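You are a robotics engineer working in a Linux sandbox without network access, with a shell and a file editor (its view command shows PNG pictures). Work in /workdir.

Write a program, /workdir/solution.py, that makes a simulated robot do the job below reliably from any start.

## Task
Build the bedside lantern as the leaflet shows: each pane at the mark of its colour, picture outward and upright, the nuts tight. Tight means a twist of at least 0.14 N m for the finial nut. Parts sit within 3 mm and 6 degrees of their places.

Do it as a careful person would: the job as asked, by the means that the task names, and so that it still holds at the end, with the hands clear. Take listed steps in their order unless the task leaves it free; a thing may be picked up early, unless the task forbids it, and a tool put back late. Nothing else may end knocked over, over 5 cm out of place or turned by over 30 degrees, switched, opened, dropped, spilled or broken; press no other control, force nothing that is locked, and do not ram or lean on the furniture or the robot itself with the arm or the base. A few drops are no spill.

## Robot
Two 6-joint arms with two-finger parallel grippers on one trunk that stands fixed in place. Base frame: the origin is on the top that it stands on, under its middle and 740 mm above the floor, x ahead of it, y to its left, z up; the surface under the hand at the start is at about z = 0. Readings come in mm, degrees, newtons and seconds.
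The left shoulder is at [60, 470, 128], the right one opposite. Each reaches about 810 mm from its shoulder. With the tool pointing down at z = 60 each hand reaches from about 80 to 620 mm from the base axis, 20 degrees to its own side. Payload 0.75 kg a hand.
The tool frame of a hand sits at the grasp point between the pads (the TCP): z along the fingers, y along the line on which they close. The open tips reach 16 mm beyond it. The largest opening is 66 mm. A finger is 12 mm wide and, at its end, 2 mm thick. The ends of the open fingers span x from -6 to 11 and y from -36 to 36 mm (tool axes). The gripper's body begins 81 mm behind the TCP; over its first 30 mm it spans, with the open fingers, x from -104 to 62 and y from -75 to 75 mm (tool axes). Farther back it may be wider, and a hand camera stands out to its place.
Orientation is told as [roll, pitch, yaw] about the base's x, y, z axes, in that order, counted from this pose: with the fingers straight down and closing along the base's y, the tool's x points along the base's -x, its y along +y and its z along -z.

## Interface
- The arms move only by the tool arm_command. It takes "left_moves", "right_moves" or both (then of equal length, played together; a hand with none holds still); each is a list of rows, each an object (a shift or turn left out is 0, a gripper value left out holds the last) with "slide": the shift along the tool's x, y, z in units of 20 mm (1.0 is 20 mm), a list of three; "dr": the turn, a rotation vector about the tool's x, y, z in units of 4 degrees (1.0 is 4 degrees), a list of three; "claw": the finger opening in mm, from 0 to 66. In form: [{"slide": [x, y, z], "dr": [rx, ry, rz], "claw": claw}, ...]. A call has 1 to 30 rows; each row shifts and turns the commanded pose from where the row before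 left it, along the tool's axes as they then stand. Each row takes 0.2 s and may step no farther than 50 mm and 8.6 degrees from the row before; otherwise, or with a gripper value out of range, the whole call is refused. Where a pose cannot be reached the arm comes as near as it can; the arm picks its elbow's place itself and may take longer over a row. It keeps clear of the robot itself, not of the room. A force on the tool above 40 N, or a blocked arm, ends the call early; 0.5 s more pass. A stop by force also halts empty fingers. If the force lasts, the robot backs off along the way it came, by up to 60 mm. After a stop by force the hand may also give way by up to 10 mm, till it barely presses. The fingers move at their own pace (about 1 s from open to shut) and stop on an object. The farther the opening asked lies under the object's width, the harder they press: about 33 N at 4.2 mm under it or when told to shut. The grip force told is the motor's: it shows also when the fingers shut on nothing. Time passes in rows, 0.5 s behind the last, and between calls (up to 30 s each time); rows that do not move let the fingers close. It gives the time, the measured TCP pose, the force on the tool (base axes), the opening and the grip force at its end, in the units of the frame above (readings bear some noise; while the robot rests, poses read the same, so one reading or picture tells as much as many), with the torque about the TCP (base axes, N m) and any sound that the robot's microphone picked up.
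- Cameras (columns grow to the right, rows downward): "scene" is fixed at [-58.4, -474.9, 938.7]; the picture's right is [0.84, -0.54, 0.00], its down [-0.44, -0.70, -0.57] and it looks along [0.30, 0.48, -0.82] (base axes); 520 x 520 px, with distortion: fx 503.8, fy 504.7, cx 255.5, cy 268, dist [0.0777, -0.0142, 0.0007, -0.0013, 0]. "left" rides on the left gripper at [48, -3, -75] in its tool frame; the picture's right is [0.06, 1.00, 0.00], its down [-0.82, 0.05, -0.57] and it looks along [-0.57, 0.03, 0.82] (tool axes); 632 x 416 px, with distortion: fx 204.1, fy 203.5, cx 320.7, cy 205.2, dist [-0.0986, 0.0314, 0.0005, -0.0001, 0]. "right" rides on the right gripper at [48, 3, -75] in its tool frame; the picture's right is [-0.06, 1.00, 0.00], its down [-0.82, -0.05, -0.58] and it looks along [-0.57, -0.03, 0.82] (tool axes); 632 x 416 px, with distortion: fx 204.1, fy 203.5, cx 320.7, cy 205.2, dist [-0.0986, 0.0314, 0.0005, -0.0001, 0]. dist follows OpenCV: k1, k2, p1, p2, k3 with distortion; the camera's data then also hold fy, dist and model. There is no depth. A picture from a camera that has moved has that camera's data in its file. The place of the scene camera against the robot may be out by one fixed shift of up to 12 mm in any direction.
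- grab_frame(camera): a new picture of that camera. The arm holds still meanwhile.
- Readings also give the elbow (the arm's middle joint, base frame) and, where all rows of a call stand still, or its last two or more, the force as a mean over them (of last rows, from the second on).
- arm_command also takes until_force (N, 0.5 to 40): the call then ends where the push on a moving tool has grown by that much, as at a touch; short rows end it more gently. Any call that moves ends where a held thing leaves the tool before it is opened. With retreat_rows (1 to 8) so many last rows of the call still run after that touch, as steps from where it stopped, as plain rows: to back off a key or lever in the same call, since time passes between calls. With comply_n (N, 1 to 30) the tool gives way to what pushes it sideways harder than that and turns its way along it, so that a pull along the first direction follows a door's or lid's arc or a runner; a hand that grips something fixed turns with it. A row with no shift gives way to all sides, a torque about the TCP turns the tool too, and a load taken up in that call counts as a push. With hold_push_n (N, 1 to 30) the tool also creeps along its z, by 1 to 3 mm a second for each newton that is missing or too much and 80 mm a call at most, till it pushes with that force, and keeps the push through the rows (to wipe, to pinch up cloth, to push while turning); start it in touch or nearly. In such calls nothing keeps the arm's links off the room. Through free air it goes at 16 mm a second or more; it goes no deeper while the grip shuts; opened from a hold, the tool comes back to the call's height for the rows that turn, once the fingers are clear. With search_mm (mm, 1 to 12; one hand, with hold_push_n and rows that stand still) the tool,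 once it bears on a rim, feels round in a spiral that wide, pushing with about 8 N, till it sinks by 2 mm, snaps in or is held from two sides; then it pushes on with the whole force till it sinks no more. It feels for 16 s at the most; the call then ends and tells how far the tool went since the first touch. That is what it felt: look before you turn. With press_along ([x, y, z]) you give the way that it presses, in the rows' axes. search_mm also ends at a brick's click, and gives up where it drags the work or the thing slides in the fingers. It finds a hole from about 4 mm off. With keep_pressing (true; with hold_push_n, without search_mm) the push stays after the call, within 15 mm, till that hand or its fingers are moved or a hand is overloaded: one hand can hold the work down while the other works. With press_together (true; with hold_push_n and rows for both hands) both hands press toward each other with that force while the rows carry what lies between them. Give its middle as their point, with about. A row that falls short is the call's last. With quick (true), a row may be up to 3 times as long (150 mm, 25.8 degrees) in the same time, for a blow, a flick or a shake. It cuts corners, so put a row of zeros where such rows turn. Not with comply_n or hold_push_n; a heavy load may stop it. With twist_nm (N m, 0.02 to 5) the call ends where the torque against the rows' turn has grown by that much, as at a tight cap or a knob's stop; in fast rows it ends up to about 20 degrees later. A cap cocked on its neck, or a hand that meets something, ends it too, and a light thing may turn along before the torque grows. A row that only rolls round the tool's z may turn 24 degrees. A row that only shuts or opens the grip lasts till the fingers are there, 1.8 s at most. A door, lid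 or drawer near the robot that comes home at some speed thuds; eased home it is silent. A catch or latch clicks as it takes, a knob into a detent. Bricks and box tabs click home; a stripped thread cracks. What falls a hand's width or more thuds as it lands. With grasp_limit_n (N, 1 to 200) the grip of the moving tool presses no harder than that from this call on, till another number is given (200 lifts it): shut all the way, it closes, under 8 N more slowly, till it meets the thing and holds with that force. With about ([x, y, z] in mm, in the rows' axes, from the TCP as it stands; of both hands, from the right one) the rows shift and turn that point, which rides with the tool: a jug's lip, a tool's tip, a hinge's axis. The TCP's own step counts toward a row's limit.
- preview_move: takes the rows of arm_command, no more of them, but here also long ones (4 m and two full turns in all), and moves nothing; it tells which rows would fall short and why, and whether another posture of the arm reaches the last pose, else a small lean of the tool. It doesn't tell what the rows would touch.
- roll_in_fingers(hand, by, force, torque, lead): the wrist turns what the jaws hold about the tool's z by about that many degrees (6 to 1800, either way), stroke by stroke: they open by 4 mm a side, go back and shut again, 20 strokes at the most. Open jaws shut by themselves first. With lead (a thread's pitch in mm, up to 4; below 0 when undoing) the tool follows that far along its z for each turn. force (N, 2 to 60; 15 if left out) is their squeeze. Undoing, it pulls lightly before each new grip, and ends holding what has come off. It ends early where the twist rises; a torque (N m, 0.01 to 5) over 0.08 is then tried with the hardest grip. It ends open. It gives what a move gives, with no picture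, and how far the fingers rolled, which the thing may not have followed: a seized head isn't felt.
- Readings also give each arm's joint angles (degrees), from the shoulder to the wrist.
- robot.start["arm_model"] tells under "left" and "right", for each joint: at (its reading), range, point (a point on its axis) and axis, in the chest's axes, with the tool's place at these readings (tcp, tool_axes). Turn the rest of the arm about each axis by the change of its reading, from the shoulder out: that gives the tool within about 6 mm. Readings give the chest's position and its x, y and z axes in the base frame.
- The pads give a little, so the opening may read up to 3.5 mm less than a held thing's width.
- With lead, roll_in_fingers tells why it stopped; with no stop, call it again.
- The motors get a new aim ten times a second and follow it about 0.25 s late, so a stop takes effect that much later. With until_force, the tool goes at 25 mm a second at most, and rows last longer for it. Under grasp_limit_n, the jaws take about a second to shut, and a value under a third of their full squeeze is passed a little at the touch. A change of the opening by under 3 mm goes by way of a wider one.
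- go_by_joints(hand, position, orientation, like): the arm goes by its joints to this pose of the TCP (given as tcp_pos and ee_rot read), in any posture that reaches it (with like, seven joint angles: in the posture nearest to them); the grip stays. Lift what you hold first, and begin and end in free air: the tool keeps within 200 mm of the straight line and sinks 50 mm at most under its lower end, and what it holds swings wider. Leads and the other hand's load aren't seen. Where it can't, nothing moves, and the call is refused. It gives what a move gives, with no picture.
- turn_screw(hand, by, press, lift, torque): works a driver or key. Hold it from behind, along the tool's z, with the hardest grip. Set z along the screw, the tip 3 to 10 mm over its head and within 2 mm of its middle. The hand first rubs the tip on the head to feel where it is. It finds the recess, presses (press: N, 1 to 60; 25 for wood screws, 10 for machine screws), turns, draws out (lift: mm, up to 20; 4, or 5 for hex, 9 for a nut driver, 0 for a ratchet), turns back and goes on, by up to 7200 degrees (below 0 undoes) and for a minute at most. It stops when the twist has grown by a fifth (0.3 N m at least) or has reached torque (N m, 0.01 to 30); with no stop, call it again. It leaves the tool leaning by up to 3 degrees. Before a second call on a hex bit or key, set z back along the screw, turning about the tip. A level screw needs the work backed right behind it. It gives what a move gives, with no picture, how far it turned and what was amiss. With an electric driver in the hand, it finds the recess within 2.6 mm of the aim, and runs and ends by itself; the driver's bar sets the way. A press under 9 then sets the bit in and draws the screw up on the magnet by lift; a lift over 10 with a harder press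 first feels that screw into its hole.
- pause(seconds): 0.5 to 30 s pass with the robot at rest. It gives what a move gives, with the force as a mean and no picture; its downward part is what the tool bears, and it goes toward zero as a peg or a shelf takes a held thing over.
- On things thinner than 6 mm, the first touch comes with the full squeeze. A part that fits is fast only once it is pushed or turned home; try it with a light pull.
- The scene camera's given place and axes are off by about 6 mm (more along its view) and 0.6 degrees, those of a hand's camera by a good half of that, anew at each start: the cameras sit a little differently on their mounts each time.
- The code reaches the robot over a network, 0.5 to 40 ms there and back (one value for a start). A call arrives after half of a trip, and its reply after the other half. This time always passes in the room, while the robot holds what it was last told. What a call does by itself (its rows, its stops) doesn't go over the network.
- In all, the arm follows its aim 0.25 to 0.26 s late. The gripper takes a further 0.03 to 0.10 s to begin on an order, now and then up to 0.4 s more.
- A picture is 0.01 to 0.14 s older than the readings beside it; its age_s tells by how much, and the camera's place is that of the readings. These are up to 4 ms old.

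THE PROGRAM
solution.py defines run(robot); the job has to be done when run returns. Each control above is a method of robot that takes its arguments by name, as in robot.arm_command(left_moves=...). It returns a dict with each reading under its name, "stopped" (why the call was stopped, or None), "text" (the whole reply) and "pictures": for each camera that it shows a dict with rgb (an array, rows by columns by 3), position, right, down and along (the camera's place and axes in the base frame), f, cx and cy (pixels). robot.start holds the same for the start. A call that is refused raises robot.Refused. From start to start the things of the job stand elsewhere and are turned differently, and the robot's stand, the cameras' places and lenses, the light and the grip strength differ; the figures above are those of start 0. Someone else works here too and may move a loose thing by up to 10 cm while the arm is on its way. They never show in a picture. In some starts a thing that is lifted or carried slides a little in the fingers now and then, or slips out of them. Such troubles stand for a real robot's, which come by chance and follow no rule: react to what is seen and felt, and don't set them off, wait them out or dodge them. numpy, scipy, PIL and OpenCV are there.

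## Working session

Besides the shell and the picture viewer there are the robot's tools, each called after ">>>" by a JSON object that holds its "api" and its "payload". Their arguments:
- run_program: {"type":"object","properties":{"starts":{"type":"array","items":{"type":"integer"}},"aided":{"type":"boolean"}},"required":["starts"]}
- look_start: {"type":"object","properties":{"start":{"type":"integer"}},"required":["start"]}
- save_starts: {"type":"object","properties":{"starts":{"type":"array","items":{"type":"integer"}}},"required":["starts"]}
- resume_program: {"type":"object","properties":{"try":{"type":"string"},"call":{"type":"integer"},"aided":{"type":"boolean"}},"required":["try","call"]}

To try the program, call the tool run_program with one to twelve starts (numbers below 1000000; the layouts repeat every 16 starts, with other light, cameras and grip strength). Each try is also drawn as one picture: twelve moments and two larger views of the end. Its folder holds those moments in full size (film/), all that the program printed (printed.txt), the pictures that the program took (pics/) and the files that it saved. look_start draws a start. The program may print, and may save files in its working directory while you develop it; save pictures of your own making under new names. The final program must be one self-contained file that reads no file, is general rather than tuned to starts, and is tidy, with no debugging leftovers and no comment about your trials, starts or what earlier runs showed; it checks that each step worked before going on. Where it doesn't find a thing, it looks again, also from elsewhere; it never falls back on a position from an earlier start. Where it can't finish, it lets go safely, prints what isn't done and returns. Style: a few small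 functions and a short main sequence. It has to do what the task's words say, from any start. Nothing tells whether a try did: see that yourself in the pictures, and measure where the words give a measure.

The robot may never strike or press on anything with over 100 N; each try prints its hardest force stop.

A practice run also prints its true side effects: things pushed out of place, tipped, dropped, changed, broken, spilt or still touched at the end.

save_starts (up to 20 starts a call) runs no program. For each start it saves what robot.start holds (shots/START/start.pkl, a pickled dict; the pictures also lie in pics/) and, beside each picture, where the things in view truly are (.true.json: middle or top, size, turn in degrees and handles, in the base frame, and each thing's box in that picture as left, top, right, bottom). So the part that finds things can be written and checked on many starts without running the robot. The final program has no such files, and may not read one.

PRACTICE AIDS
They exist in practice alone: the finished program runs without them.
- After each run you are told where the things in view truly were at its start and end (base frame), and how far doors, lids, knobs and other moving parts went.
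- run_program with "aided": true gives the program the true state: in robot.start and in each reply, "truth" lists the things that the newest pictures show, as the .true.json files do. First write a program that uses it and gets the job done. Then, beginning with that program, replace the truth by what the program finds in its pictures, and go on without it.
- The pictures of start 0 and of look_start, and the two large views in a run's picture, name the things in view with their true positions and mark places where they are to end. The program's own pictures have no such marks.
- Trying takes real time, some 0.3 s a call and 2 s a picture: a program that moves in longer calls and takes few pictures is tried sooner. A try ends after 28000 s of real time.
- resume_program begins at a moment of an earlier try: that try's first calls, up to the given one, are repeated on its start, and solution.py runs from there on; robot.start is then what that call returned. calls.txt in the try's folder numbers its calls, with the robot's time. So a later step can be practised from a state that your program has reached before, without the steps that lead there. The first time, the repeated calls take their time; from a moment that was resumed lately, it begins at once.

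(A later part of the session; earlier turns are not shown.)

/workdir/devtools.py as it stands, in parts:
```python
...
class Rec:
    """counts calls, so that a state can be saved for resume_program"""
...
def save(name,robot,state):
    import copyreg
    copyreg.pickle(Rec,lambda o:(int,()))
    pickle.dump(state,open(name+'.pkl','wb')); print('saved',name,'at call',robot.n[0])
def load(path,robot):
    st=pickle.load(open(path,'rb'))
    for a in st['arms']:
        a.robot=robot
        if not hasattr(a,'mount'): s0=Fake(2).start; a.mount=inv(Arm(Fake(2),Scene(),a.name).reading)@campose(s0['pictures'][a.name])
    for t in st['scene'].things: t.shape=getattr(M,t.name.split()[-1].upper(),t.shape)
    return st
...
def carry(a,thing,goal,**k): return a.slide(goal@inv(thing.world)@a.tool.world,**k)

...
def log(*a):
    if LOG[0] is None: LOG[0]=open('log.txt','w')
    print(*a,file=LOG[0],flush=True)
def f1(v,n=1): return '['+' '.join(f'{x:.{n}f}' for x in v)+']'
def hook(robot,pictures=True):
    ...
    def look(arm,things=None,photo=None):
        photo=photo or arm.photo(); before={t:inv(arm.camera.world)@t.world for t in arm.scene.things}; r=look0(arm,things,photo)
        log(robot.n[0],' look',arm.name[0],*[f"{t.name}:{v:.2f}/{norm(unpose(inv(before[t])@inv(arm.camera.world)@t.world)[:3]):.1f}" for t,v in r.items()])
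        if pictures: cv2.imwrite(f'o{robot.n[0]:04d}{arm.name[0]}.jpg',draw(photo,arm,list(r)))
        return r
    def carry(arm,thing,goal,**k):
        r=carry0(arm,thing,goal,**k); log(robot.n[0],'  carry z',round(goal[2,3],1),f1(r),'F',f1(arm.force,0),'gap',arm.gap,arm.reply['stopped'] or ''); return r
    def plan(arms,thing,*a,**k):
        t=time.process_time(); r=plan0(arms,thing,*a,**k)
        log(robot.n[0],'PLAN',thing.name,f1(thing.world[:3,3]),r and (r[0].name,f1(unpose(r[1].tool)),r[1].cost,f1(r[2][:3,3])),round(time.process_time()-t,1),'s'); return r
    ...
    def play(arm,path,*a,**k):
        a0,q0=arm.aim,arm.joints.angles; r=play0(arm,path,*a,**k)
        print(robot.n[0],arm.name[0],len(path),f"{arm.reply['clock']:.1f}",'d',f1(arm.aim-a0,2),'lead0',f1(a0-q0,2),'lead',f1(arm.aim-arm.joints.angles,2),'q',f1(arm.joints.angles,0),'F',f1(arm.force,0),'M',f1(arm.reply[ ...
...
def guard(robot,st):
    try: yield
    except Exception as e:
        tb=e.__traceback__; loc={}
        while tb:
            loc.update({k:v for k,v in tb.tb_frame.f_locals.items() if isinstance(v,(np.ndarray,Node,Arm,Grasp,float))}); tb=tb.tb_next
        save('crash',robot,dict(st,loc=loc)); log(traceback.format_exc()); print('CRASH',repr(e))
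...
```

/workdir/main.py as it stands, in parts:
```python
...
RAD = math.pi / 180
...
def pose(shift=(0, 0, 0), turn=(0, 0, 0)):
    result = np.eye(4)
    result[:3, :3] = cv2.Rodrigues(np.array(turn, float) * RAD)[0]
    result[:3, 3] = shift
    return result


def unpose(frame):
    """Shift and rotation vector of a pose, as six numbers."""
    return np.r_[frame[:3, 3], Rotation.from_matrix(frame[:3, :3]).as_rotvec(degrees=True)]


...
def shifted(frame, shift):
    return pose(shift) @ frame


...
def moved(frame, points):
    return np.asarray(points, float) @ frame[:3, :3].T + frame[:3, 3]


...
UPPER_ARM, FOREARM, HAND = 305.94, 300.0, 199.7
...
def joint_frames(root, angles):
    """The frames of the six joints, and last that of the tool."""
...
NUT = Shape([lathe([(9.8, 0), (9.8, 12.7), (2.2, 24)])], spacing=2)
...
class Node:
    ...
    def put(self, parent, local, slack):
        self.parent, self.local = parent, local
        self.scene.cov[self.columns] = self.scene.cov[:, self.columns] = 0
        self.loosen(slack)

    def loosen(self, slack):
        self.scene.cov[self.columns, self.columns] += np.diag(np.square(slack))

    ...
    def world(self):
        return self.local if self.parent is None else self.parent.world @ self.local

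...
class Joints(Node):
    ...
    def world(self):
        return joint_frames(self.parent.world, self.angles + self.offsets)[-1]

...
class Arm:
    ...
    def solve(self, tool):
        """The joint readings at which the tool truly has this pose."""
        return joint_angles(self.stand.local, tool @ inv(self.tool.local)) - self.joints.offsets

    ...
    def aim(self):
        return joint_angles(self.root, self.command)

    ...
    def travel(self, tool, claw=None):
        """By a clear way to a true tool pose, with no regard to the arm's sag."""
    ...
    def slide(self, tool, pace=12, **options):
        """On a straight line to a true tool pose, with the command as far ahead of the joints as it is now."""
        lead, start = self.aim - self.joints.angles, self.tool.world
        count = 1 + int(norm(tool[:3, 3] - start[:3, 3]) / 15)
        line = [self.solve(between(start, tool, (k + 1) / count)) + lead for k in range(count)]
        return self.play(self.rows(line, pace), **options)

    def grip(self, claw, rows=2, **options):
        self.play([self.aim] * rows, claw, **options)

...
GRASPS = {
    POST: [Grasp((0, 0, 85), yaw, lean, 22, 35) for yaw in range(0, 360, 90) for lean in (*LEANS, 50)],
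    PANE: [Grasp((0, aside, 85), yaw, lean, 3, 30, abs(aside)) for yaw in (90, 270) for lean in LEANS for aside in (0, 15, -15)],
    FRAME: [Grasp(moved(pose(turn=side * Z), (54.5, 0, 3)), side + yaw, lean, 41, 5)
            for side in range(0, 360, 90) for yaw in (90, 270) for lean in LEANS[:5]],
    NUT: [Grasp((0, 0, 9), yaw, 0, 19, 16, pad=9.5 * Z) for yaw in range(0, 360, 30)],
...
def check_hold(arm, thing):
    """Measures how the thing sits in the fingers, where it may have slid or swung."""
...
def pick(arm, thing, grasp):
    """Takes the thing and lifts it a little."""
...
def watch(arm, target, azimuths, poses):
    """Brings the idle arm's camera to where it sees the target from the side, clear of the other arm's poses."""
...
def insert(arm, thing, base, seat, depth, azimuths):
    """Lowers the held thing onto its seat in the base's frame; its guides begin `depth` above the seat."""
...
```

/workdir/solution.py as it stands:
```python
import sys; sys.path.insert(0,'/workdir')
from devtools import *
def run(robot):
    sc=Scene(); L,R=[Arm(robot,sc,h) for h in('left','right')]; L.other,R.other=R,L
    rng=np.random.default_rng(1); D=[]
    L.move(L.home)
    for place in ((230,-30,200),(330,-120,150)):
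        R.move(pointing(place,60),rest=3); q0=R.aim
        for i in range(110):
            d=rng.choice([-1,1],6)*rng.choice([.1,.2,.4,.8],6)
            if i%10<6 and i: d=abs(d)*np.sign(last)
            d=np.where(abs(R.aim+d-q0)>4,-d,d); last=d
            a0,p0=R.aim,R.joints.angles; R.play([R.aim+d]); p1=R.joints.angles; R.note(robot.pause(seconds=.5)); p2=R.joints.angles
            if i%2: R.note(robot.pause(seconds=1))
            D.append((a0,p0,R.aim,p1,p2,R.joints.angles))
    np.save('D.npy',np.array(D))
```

View /workdir/start0/pics/000_scene.png

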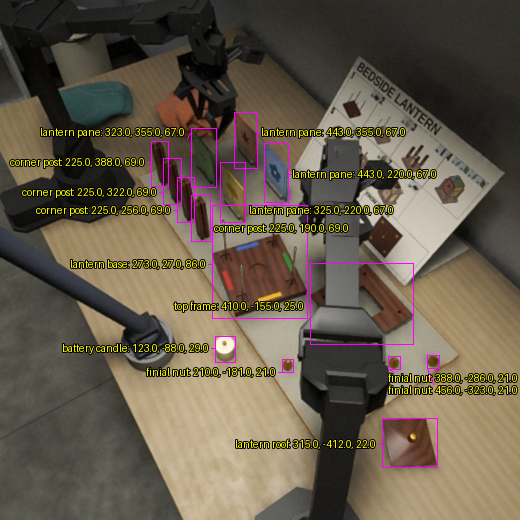

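```bash
cd /workdir && ls runs && export OMP_NUM_THREADS=1 && python3 -c "
import numpy as np
np.set_printoptions(suppress=True,linewidth=200,precision=2)
for s in (0,3):
    D=np.load(f'runs/031_start{s}/D.npy')[:110]
    a0,p0,a1,p1,p2,p3=[D[:,k] for k in range(6)]
    d=a1-a0
    print('start',s,'q',a0[0])
    for j in range(6):
        up=(p2-p0)[:,j]>.03; dn=(p2-p0)[:,j]<-.03; st=~up&~dn
        print(j,'up n',up.sum(),'lead %.2f sd %.2f'%((a1-p2)[up,j].mean(),(a1-p2)[up,j].std()),'dn',dn.sum(),'%.2f sd %.2f'%((a1-p2)[dn,j].mean(),(a1-p2)[dn,j].std()),'stuck',st.sum(),'range %.2f %.2f'%((a1-p2)[st,j].min(),(a1-p2)[st,j].max()) if st.any() else '', 'p1->p2 up %.3f dn %.3f'%((p2-p1)[up,j].mean(),(p2-p1)[dn,j].mean()),'p2->p3 up %.3f dn %.3f'%((p3-p2)[1::2][up[1::2],j].mean(),(p3-p2)[1::2][dn[1::2],j].mean()))
D=np.load(f'runs/031_start0/D.npy')[:40]
for r in D:
    a0,p0,a1,p1,p2,p3=r
    print(*['| %5.2f %5.2f %5.2f %5.2f'%((a1-a0)[j],(p1-p0)[j],(p3-p1)[j],(a1-p3)[j]) for j in (0,1,2,4)])
"
```

```text
002_start1
003_start0
004_start0
005_start1
005_start2
006_start0
006_start12
006_start3
006_start5
006_start6
006_start9
007_start3
008_start3
009_start3
010_start3
011_start3
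011_start5
012_start9
013_start1
013_start2
014_start2
015_start2
016_start2
017_start2
018_start2
019_start2
020_start2
021_start2
022_start2
023_start2
024_start2
025_start2
026_start2
027_start2
028_start2
029_start2
030_start2
031_start0
031_start3
start 0 q [68.88 34.27 52.12 -0.   93.61  8.88]
0 up n 46 lead -0.14 sd 0.19 dn 46 -0.37 sd 0.24 stuck 18 range -0.97 0.19 p1->p2 up 0.025 dn -0.028 p2->p3 up 0.003 dn -0.000
1 up n 40 lead 0.23 sd 0.32 dn 54 -0.80 sd 0.33 stuck 16 range -0.89 0.67 p1->p2 up 0.023 dn -0.046 p2->p3 up 0.006 dn -0.037
2 up n 51 lead 0.14 sd 0.31 dn 44 -0.34 sd 0.34 stuck 15 range -1.02 0.41 p1->p2 up 0.061 dn -0.060 p2->p3 up 0.040 dn -0.019
3 up n 49 lead 0.45 sd 0.20 dn 50 0.18 sd 0.21 stuck 11 range 0.00 0.77 p1->p2 up 0.027 dn -0.029 p2->p3 up 0.017 dn -0.016
4 up n 50 lead 0.15 sd 0.18 dn 55 -0.03 sd 0.22 stuck 5 range -0.56 0.20 p1->p2 up 0.046 dn -0.050 p2->p3 up -0.022 dn -0.003
5 up n 56 lead -0.25 sd 0.16 dn 43 -0.35 sd 0.18 stuck 11 range -0.40 -0.06 p1->p2 up 0.022 dn -0.021 p2->p3 up 0.004 dn -0.016
start 3 q [68.88 34.27 52.12 -0.   93.61  8.88]
0 up n 45 lead -0.05 sd 0.19 dn 42 -0.39 sd 0.35 stuck 23 range -0.45 0.01 p1->p2 up 0.019 dn -0.027 p2->p3 up 0.003 dn -0.024
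1 up n 35 lead 0.28 sd 0.28 dn 57 -0.88 sd 0.50 stuck 18 range -1.46 0.39 p1->p2 up 0.025 dn -0.042 p2->p3 up 0.015 dn -0.016
2 up n 55 lead 0.40 sd 0.32 dn 44 0.01 sd 0.35 stuck 11 range -0.38 0.79 p1->p2 up 0.053 dn -0.057 p2->p3 up 0.022 dn -0.067
3 up n 46 lead 0.26 sd 0.16 dn 47 0.08 sd 0.16 stuck 17 range -0.17 0.57 p1->p2 up 0.037 dn -0.051 p2->p3 up -0.001 dn -0.004
4 up n 49 lead -0.04 sd 0.23 dn 54 -0.21 sd 0.30 stuck 7 range -0.37 0.13 p1->p2 up 0.050 dn -0.059 p2->p3 up 0.027 dn 0.011
5 up n 57 lead -0.15 sd 0.19 dn 43 -0.35 sd 0.20 stuck 10 range -0.66 -0.09 p1->p2 up 0.027 dn -0.021 p2->p3 up 0.016 dn -0.003
| -0.80 -0.63  0.00 -0.39 |  0.80 -0.00 -0.00 -0.39 |  0.10  0.42  0.04  0.51 | -0.80 -0.83 -0.04 -0.27
| -0.10  0.00 -0.05 -0.45 |  0.10 -0.07  0.00 -0.23 |  0.80  0.60  0.19  0.52 | -0.80 -0.64 -0.09 -0.33
| -0.10 -0.15 -0.01 -0.39 |  0.20 -0.05  0.06 -0.04 |  0.80  0.75 -0.03  0.61 | -0.20 -0.43  0.07 -0.17
| -0.10 -0.25 -0.04 -0.19 |  0.20  0.02 -0.02  0.17 |  0.20  0.05  0.24  0.51 | -0.10 -0.09 -0.11 -0.07
| -0.80 -0.65 -0.05 -0.29 |  0.20  0.25  0.06  0.06 |  0.40  0.37 -0.04  0.58 | -0.20 -0.14  0.08 -0.21
| -0.20 -0.24 -0.02 -0.24 |  0.80  0.18 -0.01  0.68 |  0.20  0.66  0.11  0.00 | -0.80 -0.94 -0.10  0.04
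| -0.20 -0.18 -0.05 -0.22 | -0.10  0.04  0.05  0.49 |  0.20  0.04 -0.02  0.18 |  0.80  0.38  0.07  0.39
| -0.40 -0.13 -0.03 -0.46 |  0.40  0.30  0.03  0.56 |  0.40  0.39  0.13  0.07 | -0.80 -0.17 -0.06 -0.19
| -0.80 -0.89  0.01 -0.37 | -0.80  0.09 -0.03 -0.30 |  0.80  0.59  0.07  0.21 | -0.40 -0.41 -0.04 -0.14
| -0.40 -0.28 -0.00 -0.48 | -0.80 -0.05 -0.11 -0.94 | -0.80  0.16 -0.06 -0.69 | -0.20 -0.43 -0.03  0.12
|  0.20 -0.02  0.00 -0.26 | -0.40 -0.38  0.01 -0.97 | -0.20 -0.02 -0.21 -0.66 |  0.80  0.59  0.20  0.14
|  0.80  0.51  0.05 -0.03 | -0.80 -0.91 -0.11 -0.75 | -0.80 -0.55 -0.05 -0.86 |  0.10  0.07 -0.03  0.20
|  0.80  0.76  0.02 -0.01 | -0.10 -0.11  0.05 -0.79 | -0.20 -0.50 -0.23 -0.33 |  0.20  0.44  0.11 -0.15
|  0.20  0.22  0.01 -0.03 | -0.10 -0.06 -0.06 -0.78 | -0.40  0.05 -0.07 -0.71 |  0.80  0.03  0.02  0.60
|  0.20  0.06  0.09  0.01 | -0.10  0.02 -0.12 -0.77 | -0.10 -0.34  0.05 -0.52 |  0.80  1.25 -0.03  0.18
|  0.40  0.53  0.03 -0.15 | -0.10  0.01 -0.02 -0.87 | -0.40 -0.06 -0.20 -0.65 |  0.40  0.20  0.12  0.26
|  0.10  0.11  0.00 -0.16 | -0.40 -0.17  0.03 -1.12 | -0.40 -0.48 -0.14 -0.43 |  0.10  0.24  0.11  0.01
|  0.20  0.03 -0.03  0.03 |  0.20 -0.05 -0.01 -0.86 | -0.80 -0.89 -0.09 -0.25 | -0.80 -0.47 -0.21 -0.12
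|  0.20  0.13  0.05  0.05 |  0.10 -0.10  0.04 -0.70 | -0.80 -0.32 -0.20 -0.53 | -0.80 -0.69  0.06 -0.28
| -0.10 -0.01  0.01 -0.04 |  0.20  0.04 -0.07 -0.46 |  0.20 -0.06 -0.02 -0.25 | -0.40 -0.35 -0.01 -0.33
| -0.40 -0.24 -0.02 -0.18 |  0.20 -0.05 -0.01 -0.20 |  0.20  0.11  0.02 -0.18 | -0.40 -0.64 -0.01 -0.08
| -0.10 -0.07 -0.03 -0.18 |  0.20  0.03  0.06 -0.08 |  0.40  0.08  0.11  0.03 | -0.80 -0.99 -0.07  0.18
| -0.40 -0.39  0.00 -0.19 |  0.80  0.45 -0.00  0.27 |  0.40  0.05  0.04  0.34 | -0.20  0.12 -0.04 -0.09
| -0.10 -0.04  0.04 -0.29 |  0.20  0.05  0.06  0.35 |  0.40  0.33  0.29  0.12 | -0.20 -0.24 -0.15  0.09
| -0.80 -1.07 -0.01 -0.02 |  0.80  0.34  0.00  0.81 |  0.80  0.94  0.13 -0.15 |  0.80  0.55 -0.03  0.38
| -0.40 -0.38  0.01 -0.05 |  0.80  0.83  0.04  0.75 |  0.80  0.66  0.16 -0.16 |  0.80  0.73 -0.08  0.54
|  0.10  0.03 -0.00  0.02 | -0.80  0.04  0.03 -0.12 |  0.40  0.08 -0.01  0.16 |  0.80  0.84  0.08  0.43
| -0.40 -0.05 -0.06 -0.27 |  0.20 -0.06  0.00  0.14 |  0.10  0.12  0.07  0.07 |  0.40  0.61  0.02  0.20
|  0.80  0.56  0.01 -0.04 | -0.20  0.10 -0.03 -0.13 | -0.80 -0.19  0.00 -0.54 |  0.40  0.28  0.01  0.30
| -0.10  0.03 -0.03 -0.15 | -0.20 -0.00 -0.04 -0.28 |  0.40  0.03  0.02 -0.19 | -0.80 -0.43 -0.10  0.04
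| -0.20 -0.00 -0.01 -0.34 | -0.80 -0.04 -0.07 -0.97 |  0.20  0.01  0.07 -0.07 | -0.80 -0.67 -0.10  0.01
| -0.10 -0.09 -0.04 -0.31 | -0.40 -0.04 -0.06 -1.27 |  0.10 -0.00 -0.12  0.15 | -0.40 -0.04  0.06 -0.41
| -0.10 -0.02  0.00 -0.40 | -0.20 -0.23 -0.16 -1.08 |  0.20  0.06  0.06  0.24 | -0.80 -1.05 -0.30  0.15
| -0.10 -0.02 -0.13 -0.35 | -0.20 -0.12 -0.22 -0.94 |  0.40  0.26  0.23  0.14 | -0.40 -0.22 -0.15  0.12
| -0.20 -0.27  0.00 -0.28 | -0.20 -0.13 -0.05 -0.96 |  0.20  0.21  0.06  0.06 |  0.80  0.65 -0.01  0.27
| -0.40 -0.48  0.01 -0.21 | -0.80 -0.68 -0.03 -1.05 |  0.10  0.01 -0.01  0.16 |  0.80  0.82  0.14  0.12
|  0.20 -0.02  0.00  0.01 | -0.40 -0.39 -0.10 -0.96 |  0.40  0.27  0.10  0.19 | -0.10 -0.08  0.00  0.10
|  0.40  0.51  0.04 -0.14 | -0.40 -0.36 -0.13 -0.87 | -0.80 -0.11  0.01 -0.51 |  0.20  0.27 -0.08  0.11
| -0.40 -0.15  0.02 -0.41 | -0.40 -0.18 -0.01 -1.08 | -0.20 -0.16 -0.21 -0.34 |  0.80  0.45  0.12  0.33
|  0.40  0.13  0.02 -0.15 |  0.80 -0.01 -0.06 -0.21 | -0.20 -0.22  0.02 -0.34 | -0.80 -0.23 -0.16 -0.08
```

```bash
cd /workdir && export OMP_NUM_THREADS=1 && python3 -c "
import numpy as np,sys
from devtools import *
root=pose((60,-470,128))
for s in (0,3):
    D=np.load(f'runs/031_start{s}/D.npy')[:110]
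    a0,p0,a1,p1,p2,p3=[D[:,k] for k in range(6)]
    # play-operator fit per joint
    R=[]
    for j in range(6):
        best=None
        for lo in np.arange(-1.5,1,.04):
            for hi in np.arange(lo,lo+2,.04):
                pred=np.clip(p0[:,j],a1[:,j]-hi,a1[:,j]-lo); e=p2[:,j]-pred
                if best is None or e.std()**2+e.mean()**2<best[0]: best=(e.std()**2+e.mean()**2,lo,hi,e)
        R.append(best[3]); print(j,'rms %.2f lo %.2f hi %.2f'%(best[0]**.5,best[1],best[2]),'naive rms %.2f'%((p2-p0)-(a1-a0))[:,j].std())
    R=np.array(R).T; print(np.corrcoef(R.T))
    E=np.array([unpose(inv(joint_frames(root,q-r)[-1])@joint_frames(root,q)[-1]) for q,r in zip(p2,R)]); print('cart model',E.std(0))
    E=np.array([unpose(inv(joint_frames(root,q)[-1])@joint_frames(root,r)[-1]) for q,r in zip(p2,p0+a1-a0)]); print('cart naive',E.std(0))
    E=np.array([unpose(inv(joint_frames(root,q)[-1])@joint_frames(root,r)[-1]) for q,r in zip(p2,a1)]); print('cart absolute',E.mean(0),E.std(0))
    E=np.array([unpose(inv(joint_frames(root,q)[-1])@joint_frames(root,r)[-1]) for q,r in zip(p2,p3)])[1::2]; print('rest',E.mean(0),E.std(0))
"; sed -n 1,12p runs/031_start0/calls.txt | cut -c1-250; ls runs/030_start2; cat runs/030_start2/printed.txt | head -50
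```

```text
0 rms 0.18 lo -0.46 hi -0.06 naive rms 0.20
1 rms 0.14 lo -0.98 hi 0.42 naive rms 0.33
2 rms 0.20 lo -0.54 hi 0.26 naive rms 0.30
3 rms 0.16 lo 0.10 hi 0.54 naive rms 0.20
4 rms 0.19 lo -0.10 hi 0.18 naive rms 0.25
5 rms 0.15 lo -0.42 hi -0.22 naive rms 0.21
[[ 1.    0.08 -0.11  0.16  0.02  0.29]
 [ 0.08  1.   -0.43  0.11  0.29 -0.08]
 [-0.11 -0.43  1.   -0.17 -0.56  0.09]
 [ 0.16  0.11 -0.17  1.    0.02 -0.11]
 [ 0.02  0.29 -0.56  0.02  1.   -0.09]
 [ 0.29 -0.08  0.09 -0.11 -0.09  1.  ]]
cart model [0.66 1.67 1.16 0.16 0.21 0.19]
cart naive [1.17 1.75 3.09 0.2  0.47 0.27]
cart absolute [ 0.13 -1.09 -3.3  -0.37 -0.33 -0.03] [1.27 2.4  5.81 0.26 0.77 0.26]
rest [ 0.01  0.02 -0.1  -0.   -0.02 -0.01] [0.14 0.16 0.37 0.05 0.06 0.04]
0 rms 0.23 lo -0.46 hi -0.02 naive rms 0.22
1 rms 0.14 lo -1.30 hi 0.34 naive rms 0.33
2 rms 0.24 lo -0.14 hi 0.58 naive rms 0.29
3 rms 0.14 lo 0.02 hi 0.30 naive rms 0.18
4 rms 0.22 lo -0.30 hi 0.06 naive rms 0.27
5 rms 0.16 lo -0.42 hi -0.10 naive rms 0.22
[[ 1.   -0.27 -0.1   0.23 -0.06  0.05]
 [-0.27  1.   -0.41 -0.16  0.35  0.07]
 [-0.1  -0.41  1.   -0.05 -0.7  -0.19]
 [ 0.23 -0.16 -0.05  1.    0.16 -0.1 ]
 [-0.06  0.35 -0.7   0.16  1.    0.13]
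 [ 0.05  0.07 -0.19 -0.1   0.13  1.  ]]
cart model [0.68 2.03 1.31 0.14 0.22 0.27]
cart naive [1.03 1.83 2.92 0.19 0.43 0.3 ]
cart absolute [ 0.63 -1.35 -2.68 -0.22 -0.34 -0.03] [1.25 2.72 6.2  0.23 0.78 0.35]
rest [-0.02 -0.08 -0.12  0.   -0.01  0.02] [0.2  0.36 0.39 0.02 0.07 0.07]
1 2.4 s arm_command
2 5.3 s arm_command
3 6.0 s arm_command
4 7.1 s pause
5 7.8 s arm_command
6 8.8 s pause
7 10.4 s pause
8 11.1 s arm_command
9 12.1 s pause
10 12.9 s arm_command
11 13.9 s pause
12 15.4 s pause
calls.txt
film
film.png
joints.txt
log.txt
o0452r.jpg
o0455r.jpg
o0460r.jpg
o0463r.jpg
o0465r.jpg
o0466l.jpg
o0469r.jpg
o0470l.jpg
o0473r.jpg
o0474l.jpg
o0479r.jpg
o0480l.jpg
o0483r.jpg
o0484l.jpg
o0489r.jpg
o0490l.jpg
o0495r.jpg
o0496l.jpg
o0501r.jpg
o0502l.jpg
o0512r.jpg
o0513l.jpg
o0523r.jpg
o0524l.jpg
on.pkl
pics
printed.txt
solution.py
saved on at call 524
```

```bash
cd /workdir && cat runs/030_start2/solution.py; cat runs/030_start2/log.txt | cut -c1-220 | tail -40; tail -32 runs/030_start2/joints.txt | cut -c1-260
```

```text
import sys; sys.path.insert(0,'/workdir')
from devtools import *
def roll(arm,by,step=22.5,sink=0,**k):
    q=arm.aim; n=math.ceil(abs(by)/step); d=np.eye(6)[5]*by+arm.solve(shifted(arm.tool.world,-sink*Z))-arm.joints.angles
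    return arm.play([q+d*(i+1)/n for i in range(n)],**k)
def run(robot):
  robot=Rec(robot); robot.n[0]=450; st=load('/workdir/runs/025_start2/frame.pkl',robot); L,R=st['arms']; W=st['W']; sc=st['scene']; base=W['base'][0]; hook(robot)
  with guard(robot,st):
    base.loosen((2,2,.1,.1,.1,1))
    nut=min(W['nut'],key=lambda t:norm(t.world[:2,3]-(297,-249)))
    seat=min((pose(turn=90*k*Z)@pose((55,55,154)) for k in range(4)),key=lambda s:norm((base.world@s)[:2,3]-(207,-41)))
    arm,grasp,goal=M.plan([R],nut,[base.world@seat@pose(turn=30*j*Z) for j in range(12)],GRASPS[NUT],35)
    M.pick(arm,nut,grasp)
    seat=min((seat@pose(turn=10*j*Z) for j in range(36)),key=lambda s:abs(R.solve(base.world@s@inv(nut.local))[5]+135))
    above=lambda h: base.world@shifted(seat,h*Z)
    arm.travel(above(35)@inv(nut.local)); M.check_hold(arm,nut)
    M.watch(L,above(5)[:3,3],(-45,-60,-90,-120),[above(h)@inv(nut.local) for h in (0,35)])
    def obs():
        base.loosen((1,1,0,0,0,.5))
        for v in (R,L): M.look(v,[base,W['frame'][0],nut])
        log('  nut',f1(unpose(inv(base.world@seat)@nut.world)),'tool',f1(moved(inv(base.world@seat),R.tool.world[:3,3])),'base',f1(unpose(base.world)))
    obs()
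    for h in (22,14,8,4,2):
        M.carry(arm,nut,above(h))
        if h in (14,4): obs()
    for h in (-1,-3,-4):
        M.carry(arm,nut,above(h))
    obs()
    done=0
    for stroke in range(12):
        for i in range(6 if stroke>3 else 1):
            roll(R,45 if stroke>3 else 270)
            if abs(R.aim[5]-R.joints.angles[5])>1.2 or 'sound' in R.reply['text']: done+=1
            if done>1: break
        R.grip(30,3); nut.put(base,shifted(seat,max(-8,-3-.7*stroke)*Z),(.3,.3,1,.5,.5,1)); obs()
        if done: break
        roll(R,-270,sink=np.clip(moved(inv(base.world@seat),R.tool.world[:3,3])[2]-10,0,1.5))
        R.grip(0,3)
    save('on',robot,dict(st,nut=nut,seat=seat))
463 CHECK_HOLD r t 478.6 gap 18.2 [211.2 -40.4 209.2] [0.2 0.1 17.3 89.7 -155.4 0.5]
464 WATCH l t 480.5 gap 65.8 [86.3 106.1 310.6] True
465  look r frame:0.91/1.1 base:0.52/1.1 nut:0.84/0.2
466  look l base:0.69/0.3 frame:0.89/0.3 nut:0.54/0.3
  nut [-1.2 -0.8 29.0 3.2 -0.2 -0.3] tool [-1.2 -1.5 46.0] base [263.9 14.0 9.2 -0.1 0.2 -90.4]
467   carry z 185.4 [0.7 -1.0 0.0 0.4 -0.4 0.1] F [3 10 2] gap 18.2 
468   carry z 177.4 [-0.7 -0.5 0.1 -0.3 0.5 0.3] F [4 9 3] gap 18.2 
469  look r frame:0.95/0.3 base:0.56/0.3 nut:0.80/0.0
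470  look l base:0.68/0.1 frame:0.86/0.2 nut:0.56/0.2
  nut [-0.7 -0.3 14.1 -0.1 0.6 0.4] tool [-0.4 0.0 31.2] base [264.1 13.9 9.2 -0.1 0.2 -90.4]
471   carry z 171.4 [1.2 0.5 2.1 0.1 -0.0 -0.1] F [3 9 2] gap 18.2 
472   carry z 167.4 [-0.3 0.5 -0.8 0.2 -0.1 -0.1] F [2 9 2] gap 18.2 
473  look r frame:0.95/0.1 base:0.65/0.1 nut:0.69/0.0
474  look l base:0.53/0.1 frame:0.88/0.2 nut:0.21/0.1
  nut [-0.6 0.7 3.1 0.3 -0.0 0.0] tool [-0.5 0.9 20.1] base [264.1 13.8 9.2 -0.1 0.2 -90.5]
475   carry z 165.4 [0.0 -0.7 -0.9 -0.2 -0.3 -0.2] F [3 8 2] gap 18.2 
476   carry z 162.4 [-0.6 -0.8 1.4 -0.2 -0.1 -0.2] F [5 10 2] gap 18.2 
477   carry z 160.4 [0.1 0.0 1.1 -0.2 -0.0 0.1] F [4 10 3] gap 18.2 
478   carry z 159.4 [0.1 0.0 2.0 -0.3 -0.1 0.1] F [4 10 5] gap 18.2 
479  look r frame:0.94/1.0 base:0.47/1.0 nut:0.54/0.0
480  look l base:0.66/0.1 frame:0.90/0.1 nut:0.30/0.1
  nut [0.3 -0.7 -2.2 -0.2 0.1 -0.1] tool [0.4 -0.3 14.9] base [263.3 13.2 9.2 -0.1 0.1 -90.2]
483  look r frame:0.87/0.8 nut:0.58/1.2
484  look l base:0.60/0.5 frame:0.87/0.5 nut:0.69/0.4
  nut [0.2 0.0 -4.2 0.1 0.1 0.0] tool [0.6 -0.1 14.4] base [262.8 12.8 9.2 -0.1 0.2 -90.0]
489  look r frame:0.88/0.8 nut:0.56/1.0
490  look l base:0.60/0.3 frame:0.86/0.3 nut:0.69/0.3
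  nut [0.1 -0.0 -4.5 0.2 0.2 0.0] tool [1.0 0.1 12.7] base [262.2 12.2 9.2 -0.1 0.1 -89.6]
495  look r frame:0.88/0.9 nut:0.59/1.6
496  look l base:0.85/0.1 frame:0.90/0.1 nut:0.69/0.2
  nut [0.2 0.1 -5.3 0.0 -0.0 -0.0] tool [1.3 -0.5 12.2] base [261.4 11.9 9.2 -0.1 0.1 -89.8]
501  look r frame:0.91/1.3 nut:0.50/1.6
502  look l base:0.73/0.2 frame:0.89/0.2 nut:0.55/0.3
  nut [0.2 0.2 -5.9 0.0 0.3 0.0] tool [1.1 -0.8 11.6] base [260.1 11.9 9.2 -0.1 0.1 -89.7]
512  look r frame:0.92/3.2 nut:0.47/3.7
513  look l base:0.57/0.4 frame:0.88/0.4 nut:0.68/0.6
  nut [0.2 0.2 -6.6 -0.1 0.1 -0.0] tool [-2.8 -3.5 11.2] base [257.0 11.9 9.2 -0.1 0.1 -89.8]
523  look r frame:0.90/3.1 nut:0.48/3.0
524  look l base:0.68/0.4 frame:0.88/0.4 nut:0.49/0.4
  nut [0.1 0.1 -7.2 -0.2 0.1 0.0] tool [-0.4 -5.4 10.9] base [254.3 10.8 9.2 -0.1 0.1 -88.6]
481 r 12 490.3 d [0.00 -0.00 0.00 -0.00 0.00 270.00] lead0 [0.37 -0.63 -0.08 -0.35 -0.21 0.46] lead [0.30 -0.65 -0.08 -0.30 -0.29 0.86] q [70 28 65 5 84 140] F [2 7 0] M [-0.14 0.09 0.02] gap 18.2 29.1
482 r 3 491.7 d [0.00 -0.00 0.00 0.00 0.00 0.00] lead0 [0.30 -0.65 -0.08 -0.30 -0.29 0.86] lead [0.28 -0.65 -0.08 -0.21 -0.31 0.23] q [70 28 65 5 84 140] F [3 8 2] M [-0.19 0.11 0.07] gap 30.2 0.1
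485 r 12 494.7 d [-0.00 0.02 0.25 0.00 -0.28 -270.00] lead0 [0.25 -0.62 -0.14 -0.13 -0.27 0.23] lead [0.27 -0.53 -0.10 -0.26 -0.31 -0.16] q [70 28 65 5 84 -129] F [3 6 2] M [-0.18 0.09 0.03] gap 30.2 0.1
486 r 3 496.1 d [0.00 0.00 0.00 0.00 0.00 0.00] lead0 [0.27 -0.53 -0.10 -0.26 -0.31 -0.16] lead [0.29 -0.59 -0.17 -0.21 -0.28 0.16] q [70 28 66 5 84 -130] F [2 7 2] M [-0.35 0.09 0.03] gap 17.9 28.9
487 r 12 499.0 d [0.00 -0.00 -0.00 0.00 0.00 270.00] lead0 [0.29 -0.59 -0.17 -0.21 -0.28 0.16] lead [0.30 -0.62 -0.20 -0.17 -0.47 0.66] q [70 28 66 5 84 140] F [1 4 -1] M [-0.26 0.02 0.02] gap 17.6 28.9
488 r 3 500.3 d [0.00 0.00 0.00 0.00 -0.00 0.00] lead0 [0.30 -0.62 -0.20 -0.17 -0.47 0.66] lead [0.31 -0.60 -0.21 -0.38 -0.50 0.39] q [70 28 66 5 84 140] F [1 4 1] M [-0.15 0.02 0.01] gap 29.7 0.0
491 r 12 503.4 d [-0.00 0.02 0.25 0.00 -0.28 -270.00] lead0 [0.27 -0.62 -0.19 -0.33 -0.46 0.38] lead [0.30 -0.52 0.01 -0.28 -0.58 -0.03] q [70 28 66 5 84 -129] F [1 2 0] M [-0.10 0.02 0.02] gap 29.7 0.0
492 r 3 504.7 d [0.00 0.00 0.00 0.00 0.00 0.00] lead0 [0.30 -0.52 0.01 -0.28 -0.58 -0.03] lead [0.29 -0.51 -0.05 -0.21 -0.49 0.17] q [70 28 66 5 84 -130] F [2 2 0] M [-0.05 0.08 0.05] gap 18.2 29.7
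493 r 12 507.6 d [0.00 -0.00 0.00 0.00 0.00 270.00] lead0 [0.29 -0.51 -0.05 -0.21 -0.49 0.17] lead [0.13 -0.52 -0.11 -0.10 -0.60 0.69] q [70 28 66 5 84 140] F [1 4 -0] M [-0.29 0.00 0.02] gap 17.6 29.3
494 r 3 508.9 d [-0.00 -0.00 0.00 0.00 -0.00 0.00] lead0 [0.13 -0.52 -0.11 -0.10 -0.60 0.69] lead [0.10 -0.48 -0.15 -0.29 -0.49 0.38] q [70 28 66 5 84 140] F [2 5 1] M [-0.24 0.02 0.03] gap 29.7 0.0
497 r 12 512.0 d [-0.00 0.02 0.25 0.00 -0.28 -270.00] lead0 [0.13 -0.53 -0.18 -0.26 -0.42 0.45] lead [0.14 -0.43 0.08 -0.34 -0.66 -0.07] q [70 28 66 5 84 -129] F [1 3 1] M [-0.23 0.04 0.00] gap 29.7 0.1
498 r 3 513.5 d [0.00 0.00 -0.00 0.00 0.00 0.00] lead0 [0.14 -0.43 0.08 -0.34 -0.66 -0.07] lead [0.17 -0.51 0.10 -0.21 -0.63 0.05] q [70 28 66 5 84 -130] F [2 4 -1] M [-0.37 0.09 0.00] gap 17.9 28.9
499 r 12 516.6 d [0.00 -0.00 0.00 0.00 0.00 270.00] lead0 [0.17 -0.51 0.10 -0.21 -0.63 0.05] lead [0.01 -0.45 -0.12 -0.39 -0.65 0.82] q [70 28 66 5 84 140] F [-1 -2 -0] M [0.00 -0.07 0.04] gap 17.6 29.1
500 r 3 518.0 d [0.00 0.00 -0.00 0.00 0.00 0.00] lead0 [0.01 -0.45 -0.12 -0.39 -0.65 0.82] lead [0.04 -0.43 -0.13 -0.37 -0.62 0.46] q [70 28 66 5 84 140] F [1 1 0] M [0.00 0.06 -0.03] gap 29.7 0.0
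503 r 12 521.2 d [-0.00 0.03 0.25 0.00 -0.28 -270.00] lead0 [0.03 -0.50 -0.07 -0.30 -0.64 0.43] lead [0.23 -0.46 0.23 -0.29 -0.87 0.12] q [70 28 66 5 84 -130] F [0 3 1] M [-0.13 0.10 0.01] gap 29.7 0.0
504 r 3 522.8 d [0.00 -0.00 0.00 0.00 0.00 0.00] lead0 [0.23 -0.46 0.23 -0.29 -0.87 0.12] lead [0.22 -0.41 0.07 -0.20 -0.57 0.22] q [70 28 66 5 84 -130] F [2 4 2] M [-0.33 0.11 -0.01] gap 17.9 29.3
505 r 2 523.7 d [0.00 0.00 -0.00 0.00 0.00 45.00] lead0 [0.22 -0.41 0.07 -0.20 -0.57 0.22] lead [0.02 -0.44 0.12 -0.15 -0.79 0.83] q [70 28 66 5 84 -85] F [-1 -1 0] M [0.06 -0.23 0.03] gap 17.9 28.7
506 r 2 524.6 d [0.00 0.00 -0.00 0.00 0.00 45.00] lead0 [0.02 -0.44 0.12 -0.15 -0.79 0.83] lead [-0.25 -0.42 0.06 -0.45 -0.78 0.78] q [70 28 66 5 84 -40] F [-3 -2 0] M [0.20 -0.18 0.00] gap 17.6 28.6
507 r 2 525.6 d [0.00 0.00 0.00 0.00 -0.00 45.00] lead0 [-0.25 -0.42 0.06 -0.45 -0.78 0.78] lead [-0.45 -0.33 -0.07 -0.55 -0.76 0.75] q [71 28 66 5 84 5] F [-2 0 -1] M [-0.02 -0.15 0.06] gap 17.6 28.9
508 r 2 526.5 d [0.00 0.00 -0.00 0.00 0.00 45.00] lead0 [-0.45 -0.33 -0.07 -0.55 -0.76 0.75] lead [-0.65 -0.36 -0.02 -0.58 -0.60 0.67] q [71 28 66 5 84 50] F [-1 2 -0] M [-0.28 -0.03 0.05] gap 17.9 29.1
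509 r 2 527.4 d [0.00 0.00 -0.00 -0.00 0.00 45.00] lead0 [-0.65 -0.36 -0.02 -0.58 -0.60 0.67] lead [-0.61 -0.39 0.03 -0.65 -0.69 0.84] q [71 28 66 5 84 95] F [-4 -3 -0] M [0.08 -0.07 0.02] gap 17.9 29.3
510 r 2 528.3 d [0.00 0.00 -0.00 0.00 0.00 45.00] lead0 [-0.61 -0.39 0.03 -0.65 -0.69 0.84] lead [-0.45 -0.44 0.10 -0.44 -0.79 0.58] q [71 28 66 5 84 140] F [-2 2 0] M [-0.09 0.03 -0.01] gap 17.6 29.2
511 r 3 529.6 d [0.00 -0.00 0.00 0.00 0.00 0.00] lead0 [-0.45 -0.44 0.10 -0.44 -0.79 0.58] lead [0.25 -0.44 0.09 -0.44 -0.75 0.38] q [70 28 66 5 84 140] F [1 3 0] M [-0.16 0.08 0.02] gap 29.7 0.3
514 r 12 532.8 d [-0.00 0.02 0.19 0.00 -0.21 -270.00] lead0 [0.24 -0.43 0.06 -0.36 -0.73 0.41] lead [0.27 -0.42 0.28 -0.35 -0.88 0.07] q [70 28 66 5 84 -130] F [0 3 2] M [-0.16 0.08 -0.02] gap 29.7 0.0
515 r 3 534.3 d [0.00 -0.00 0.00 0.00 0.00 0.00] lead0 [0.27 -0.42 0.28 -0.35 -0.88 0.07] lead [0.19 -0.41 0.15 -0.17 -0.36 0.12] q [70 28 66 5 83 -130] F [2 4 1] M [-0.09 -0.09 -0.01] gap 17.1 29.1
516 r 2 535.3 d [0.00 0.00 -0.00 -0.00 0.00 45.00] lead0 [0.19 -0.41 0.15 -0.17 -0.36 0.12] lead [-0.13 -0.39 0.12 -0.45 -0.81 0.82] q [70 28 66 5 84 -85] F [-2 -4 -0] M [0.17 -0.22 -0.02] gap 17.1 29.3
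517 r 2 536.2 d [0.00 -0.00 0.00 0.00 0.00 45.00] lead0 [-0.13 -0.39 0.12 -0.45 -0.81 0.82] lead [-0.97 -0.34 0.03 -0.66 -0.76 1.01] q [71 28 66 5 84 -41] F [-3 -1 3] M [0.19 -0.39 0.03] gap 17.1 29.3
518 r 2 537.2 d [0.00 0.00 -0.00 -0.00 -0.00 45.00] lead0 [-0.97 -0.34 0.03 -0.66 -0.76 1.01] lead [-1.44 -0.25 -0.01 -0.76 -0.82 1.20] q [72 28 66 5 84 4] F [-5 -0 1] M [-0.10 -0.46 0.03] gap 17.1 29.1
519 r 2 538.1 d [0.00 0.00 0.00 0.00 -0.00 45.00] lead0 [-1.44 -0.25 -0.01 -0.76 -0.82 1.20] lead [-1.72 -0.31 0.11 -1.16 -0.76 1.03] q [72 28 66 6 84 49] F [-6 0 2] M [-0.24 -0.18 0.04] gap 17.4 29.5
520 r 2 539.0 d [0.00 0.00 0.00 -0.00 -0.00 45.00] lead0 [-1.72 -0.31 0.11 -1.16 -0.76 1.03] lead [-1.39 -0.27 0.08 -0.83 -0.74 0.68] q [72 28 66 6 84 95] F [-3 0 1] M [0.05 -0.05 0.00] gap 17.4 29.1
521 r 2 539.9 d [0.00 0.00 0.00 0.00 -0.00 45.00] lead0 [-1.39 -0.27 0.08 -0.83 -0.74 0.68] lead [-0.67 -0.25 -0.01 -0.70 -0.43 0.92] q [71 28 66 5 83 140] F [-0 4 -0] M [-0.04 -0.20 0.00] gap 17.4 28.7
522 r 3 541.2 d [0.00 0.00 -0.00 -0.00 0.00 0.00] lead0 [-0.67 -0.25 -0.01 -0.70 -0.43 0.92] lead [-0.03 -0.30 0.03 -0.41 -0.66 0.12] q [70 28 66 5 83 140] F [-2 -2 -1] M [0.22 -0.03 0.00] gap 30.5 0.0
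```

```bash
cd /workdir && cat > solution.py <<'EOF'
import sys; sys.path.insert(0,'/workdir')
from devtools import *
def roll(arm,to,step=22.5,**k):
    q=arm.aim; by=to-q[5]; n=math.ceil(abs(by)/step); d=np.eye(6)[5]*by
    return arm.play([q+d*(i+1)/n for i in range(n)],**k)
def steer(arm,point,target,tol=.6):
    for i in range(5):
        tool=arm.tool.world; error=(target-moved(tool,point))*(1,1,0)
        log('   steer',f1(target-moved(tool,point)))
        if norm(error)<tol: return
        wrist=moved(tool,-HAND*Z); lever=moved(tool,point)-wrist
        arm.slide(pose(wrist,np.cross(lever,error)/(lever@lever)/RAD)@pose(-wrist)@tool)
def run(robot):
  robot=Rec(robot); robot.n[0]=450; st=load('/workdir/runs/025_start2/frame.pkl',robot); L,R=st['arms']; W=st['W']; sc=st['scene']; base=W['base'][0]; hook(robot)
  with guard(robot,st):
    base.loosen((2,2,.1,.1,.1,1))
    nut=min(W['nut'],key=lambda t:norm(t.world[:2,3]-(297,-249)))
    seat=min((pose(turn=90*k*Z)@pose((55,55,154)) for k in range(4)),key=lambda s:norm((base.world@s)[:2,3]-(207,-41)))
    arm,grasp,goal=M.plan([R],nut,[base.world@seat@pose(turn=30*j*Z) for j in range(12)],GRASPS[NUT],35)
    M.pick(arm,nut,grasp)
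    seat=min((seat@pose(turn=5*j*Z) for j in range(72)),key=lambda s:abs(R.solve(base.world@s@inv(nut.local))[5]+160))
    above=lambda h: base.world@shifted(seat,h*Z)
    arm.travel(above(35)@inv(nut.local)); M.check_hold(arm,nut)
    M.watch(L,above(5)[:3,3],(-45,-60,-90,-120),[above(h)@inv(nut.local) for h in (0,35)])
    def obs(views=(R,L)):
        base.loosen((1,1,0,0,0,.5))
        for v in views: M.look(v,[W['frame'][0],nut,base])
        log('  nut',f1(unpose(inv(base.world@seat)@nut.world)),'in tool',f1(moved(inv(R.tool.world),nut.world[:3,3])),'tool z',f1(moved(inv(base.world),R.tool.world[:3,3])),'base',f1(unpose(base.world)))
    obs()
    for h in (22,14,8,4,2):
        M.carry(arm,nut,above(h))
        if h in (14,4): obs()
    steer(arm,nut.local[:3,3],above(0)[:3,3])
    for h in (-1,-3,-4):
        M.carry(arm,nut,above(h))
    obs()
    for stroke in range(12):
        if stroke<5: roll(R,160)
        else:
            for to in range(-140,161,20):
                roll(R,to)
                if R.aim[5]-R.joints.angles[5]>1.6: break
            else: to=None
            if to is not None: break
        R.grip(36,3)
        if stroke==0: nut.put(base,shifted(seat,-3.5*Z),(.3,.3,1,.5,.5,1))
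        nut.loosen((0,0,.7,0,0,0))
        roll(R,-160); obs([R])
        if stroke==0:
            for h in (13.5,11): R.slide(shifted(R.tool.world,(above(h)[2,3]-R.tool.world[2,3])*Z))
        steer(R,np.array([1.,0,10]),above(0)[:3,3],.8)
        R.grip(0,3)
    obs()
    save('on',robot,dict(st,nut=nut,seat=seat))
EOF
```

```text
(no output)
```

>>> {"api": "resume_program", "payload": {"try": "025_start2", "call": 450, "aided": true}}

```text
start 2: the program ran to its end; ended at 580 s after 105 calls; force stops 0; side effects: lantern nut2 is still touched; picture: runs/032_start2/film.png
truly, at the start (base frame, mm): lantern base middle [261.0, 15.0, 86.0], turned -180.0 degrees; battery candle middle [130.0, -212.0, 19.0], turned -87.0 degrees; corner post middle [225.0, 190.0, 69.0], turned -90.0 degrees; corner post middle [225.0, 256.0, 69.0], turned -90.0 degrees; corner post middle [225.0, 322.0, 69.0], turned -90.0 degrees; corner post middle [225.0, 388.0, 69.0], turned -90.0 degrees; lantern pane middle [443.0, 355.0, 67.0], turned -90.0 degrees; lantern pane middle [325.0, 220.0, 67.0], turned -90.0 degrees; lantern pane middle [323.0, 355.0, 67.0], turned -90.0 degrees; lantern pane middle [443.0, 220.0, 67.0], turned -90.0 degrees; top frame middle [410.0, -155.0, 25.0], turned -90.0 degrees; lantern roof middle [399.0, -357.0, 28.0], turned -93.0 degrees; finial nut middle [229.0, -255.0, 21.0], turned -77.0 degrees; finial nut middle [297.0, -249.0, 21.0], turned -168.0 degrees; finial nut middle [411.0, -285.0, 21.0], turned 90.0 degrees; finial nut middle [469.0, -285.0, 21.0], turned 90.0 degrees
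truly, at the end (base frame, mm): lantern base middle [258.0, 14.0, 86.0], turned 179.0 degrees; battery candle middle [130.0, -212.0, 19.0], turned -87.0 degrees; corner post middle [203.0, 70.0, 87.0], turned -91.0 degrees; corner post middle [312.0, -42.0, 87.0], turned 177.0 degrees; corner post middle [202.0, -40.0, 87.0], turned -90.0 degrees; corner post middle [313.0, 69.0, 87.0], turned -90.0 degrees; lantern pane middle [442.0, 355.0, 66.0], turned -90.0 degrees; lantern pane middle [203.0, 15.0, 89.0], turned -91.0 degrees; lantern pane middle [257.0, -41.0, 89.0], turned -1.0 degrees; lantern pane middle [473.0, 59.0, 11.0], turned 89.0 degrees; top frame middle [258.0, 15.0, 151.0], turned 179.0 degrees; lantern roof middle [399.0, -358.0, 28.0], turned -92.0 degrees; finial nut middle [229.0, -255.0, 21.0], turned -77.0 degrees; finial nut middle [202.0, -40.0, 167.0], turned 48.0 degrees; finial nut middle [411.0, -285.0, 21.0], turned 90.0 degrees; finial nut middle [469.0, -285.0, 21.0], turned 90.0 degrees
saved on at call 555
```

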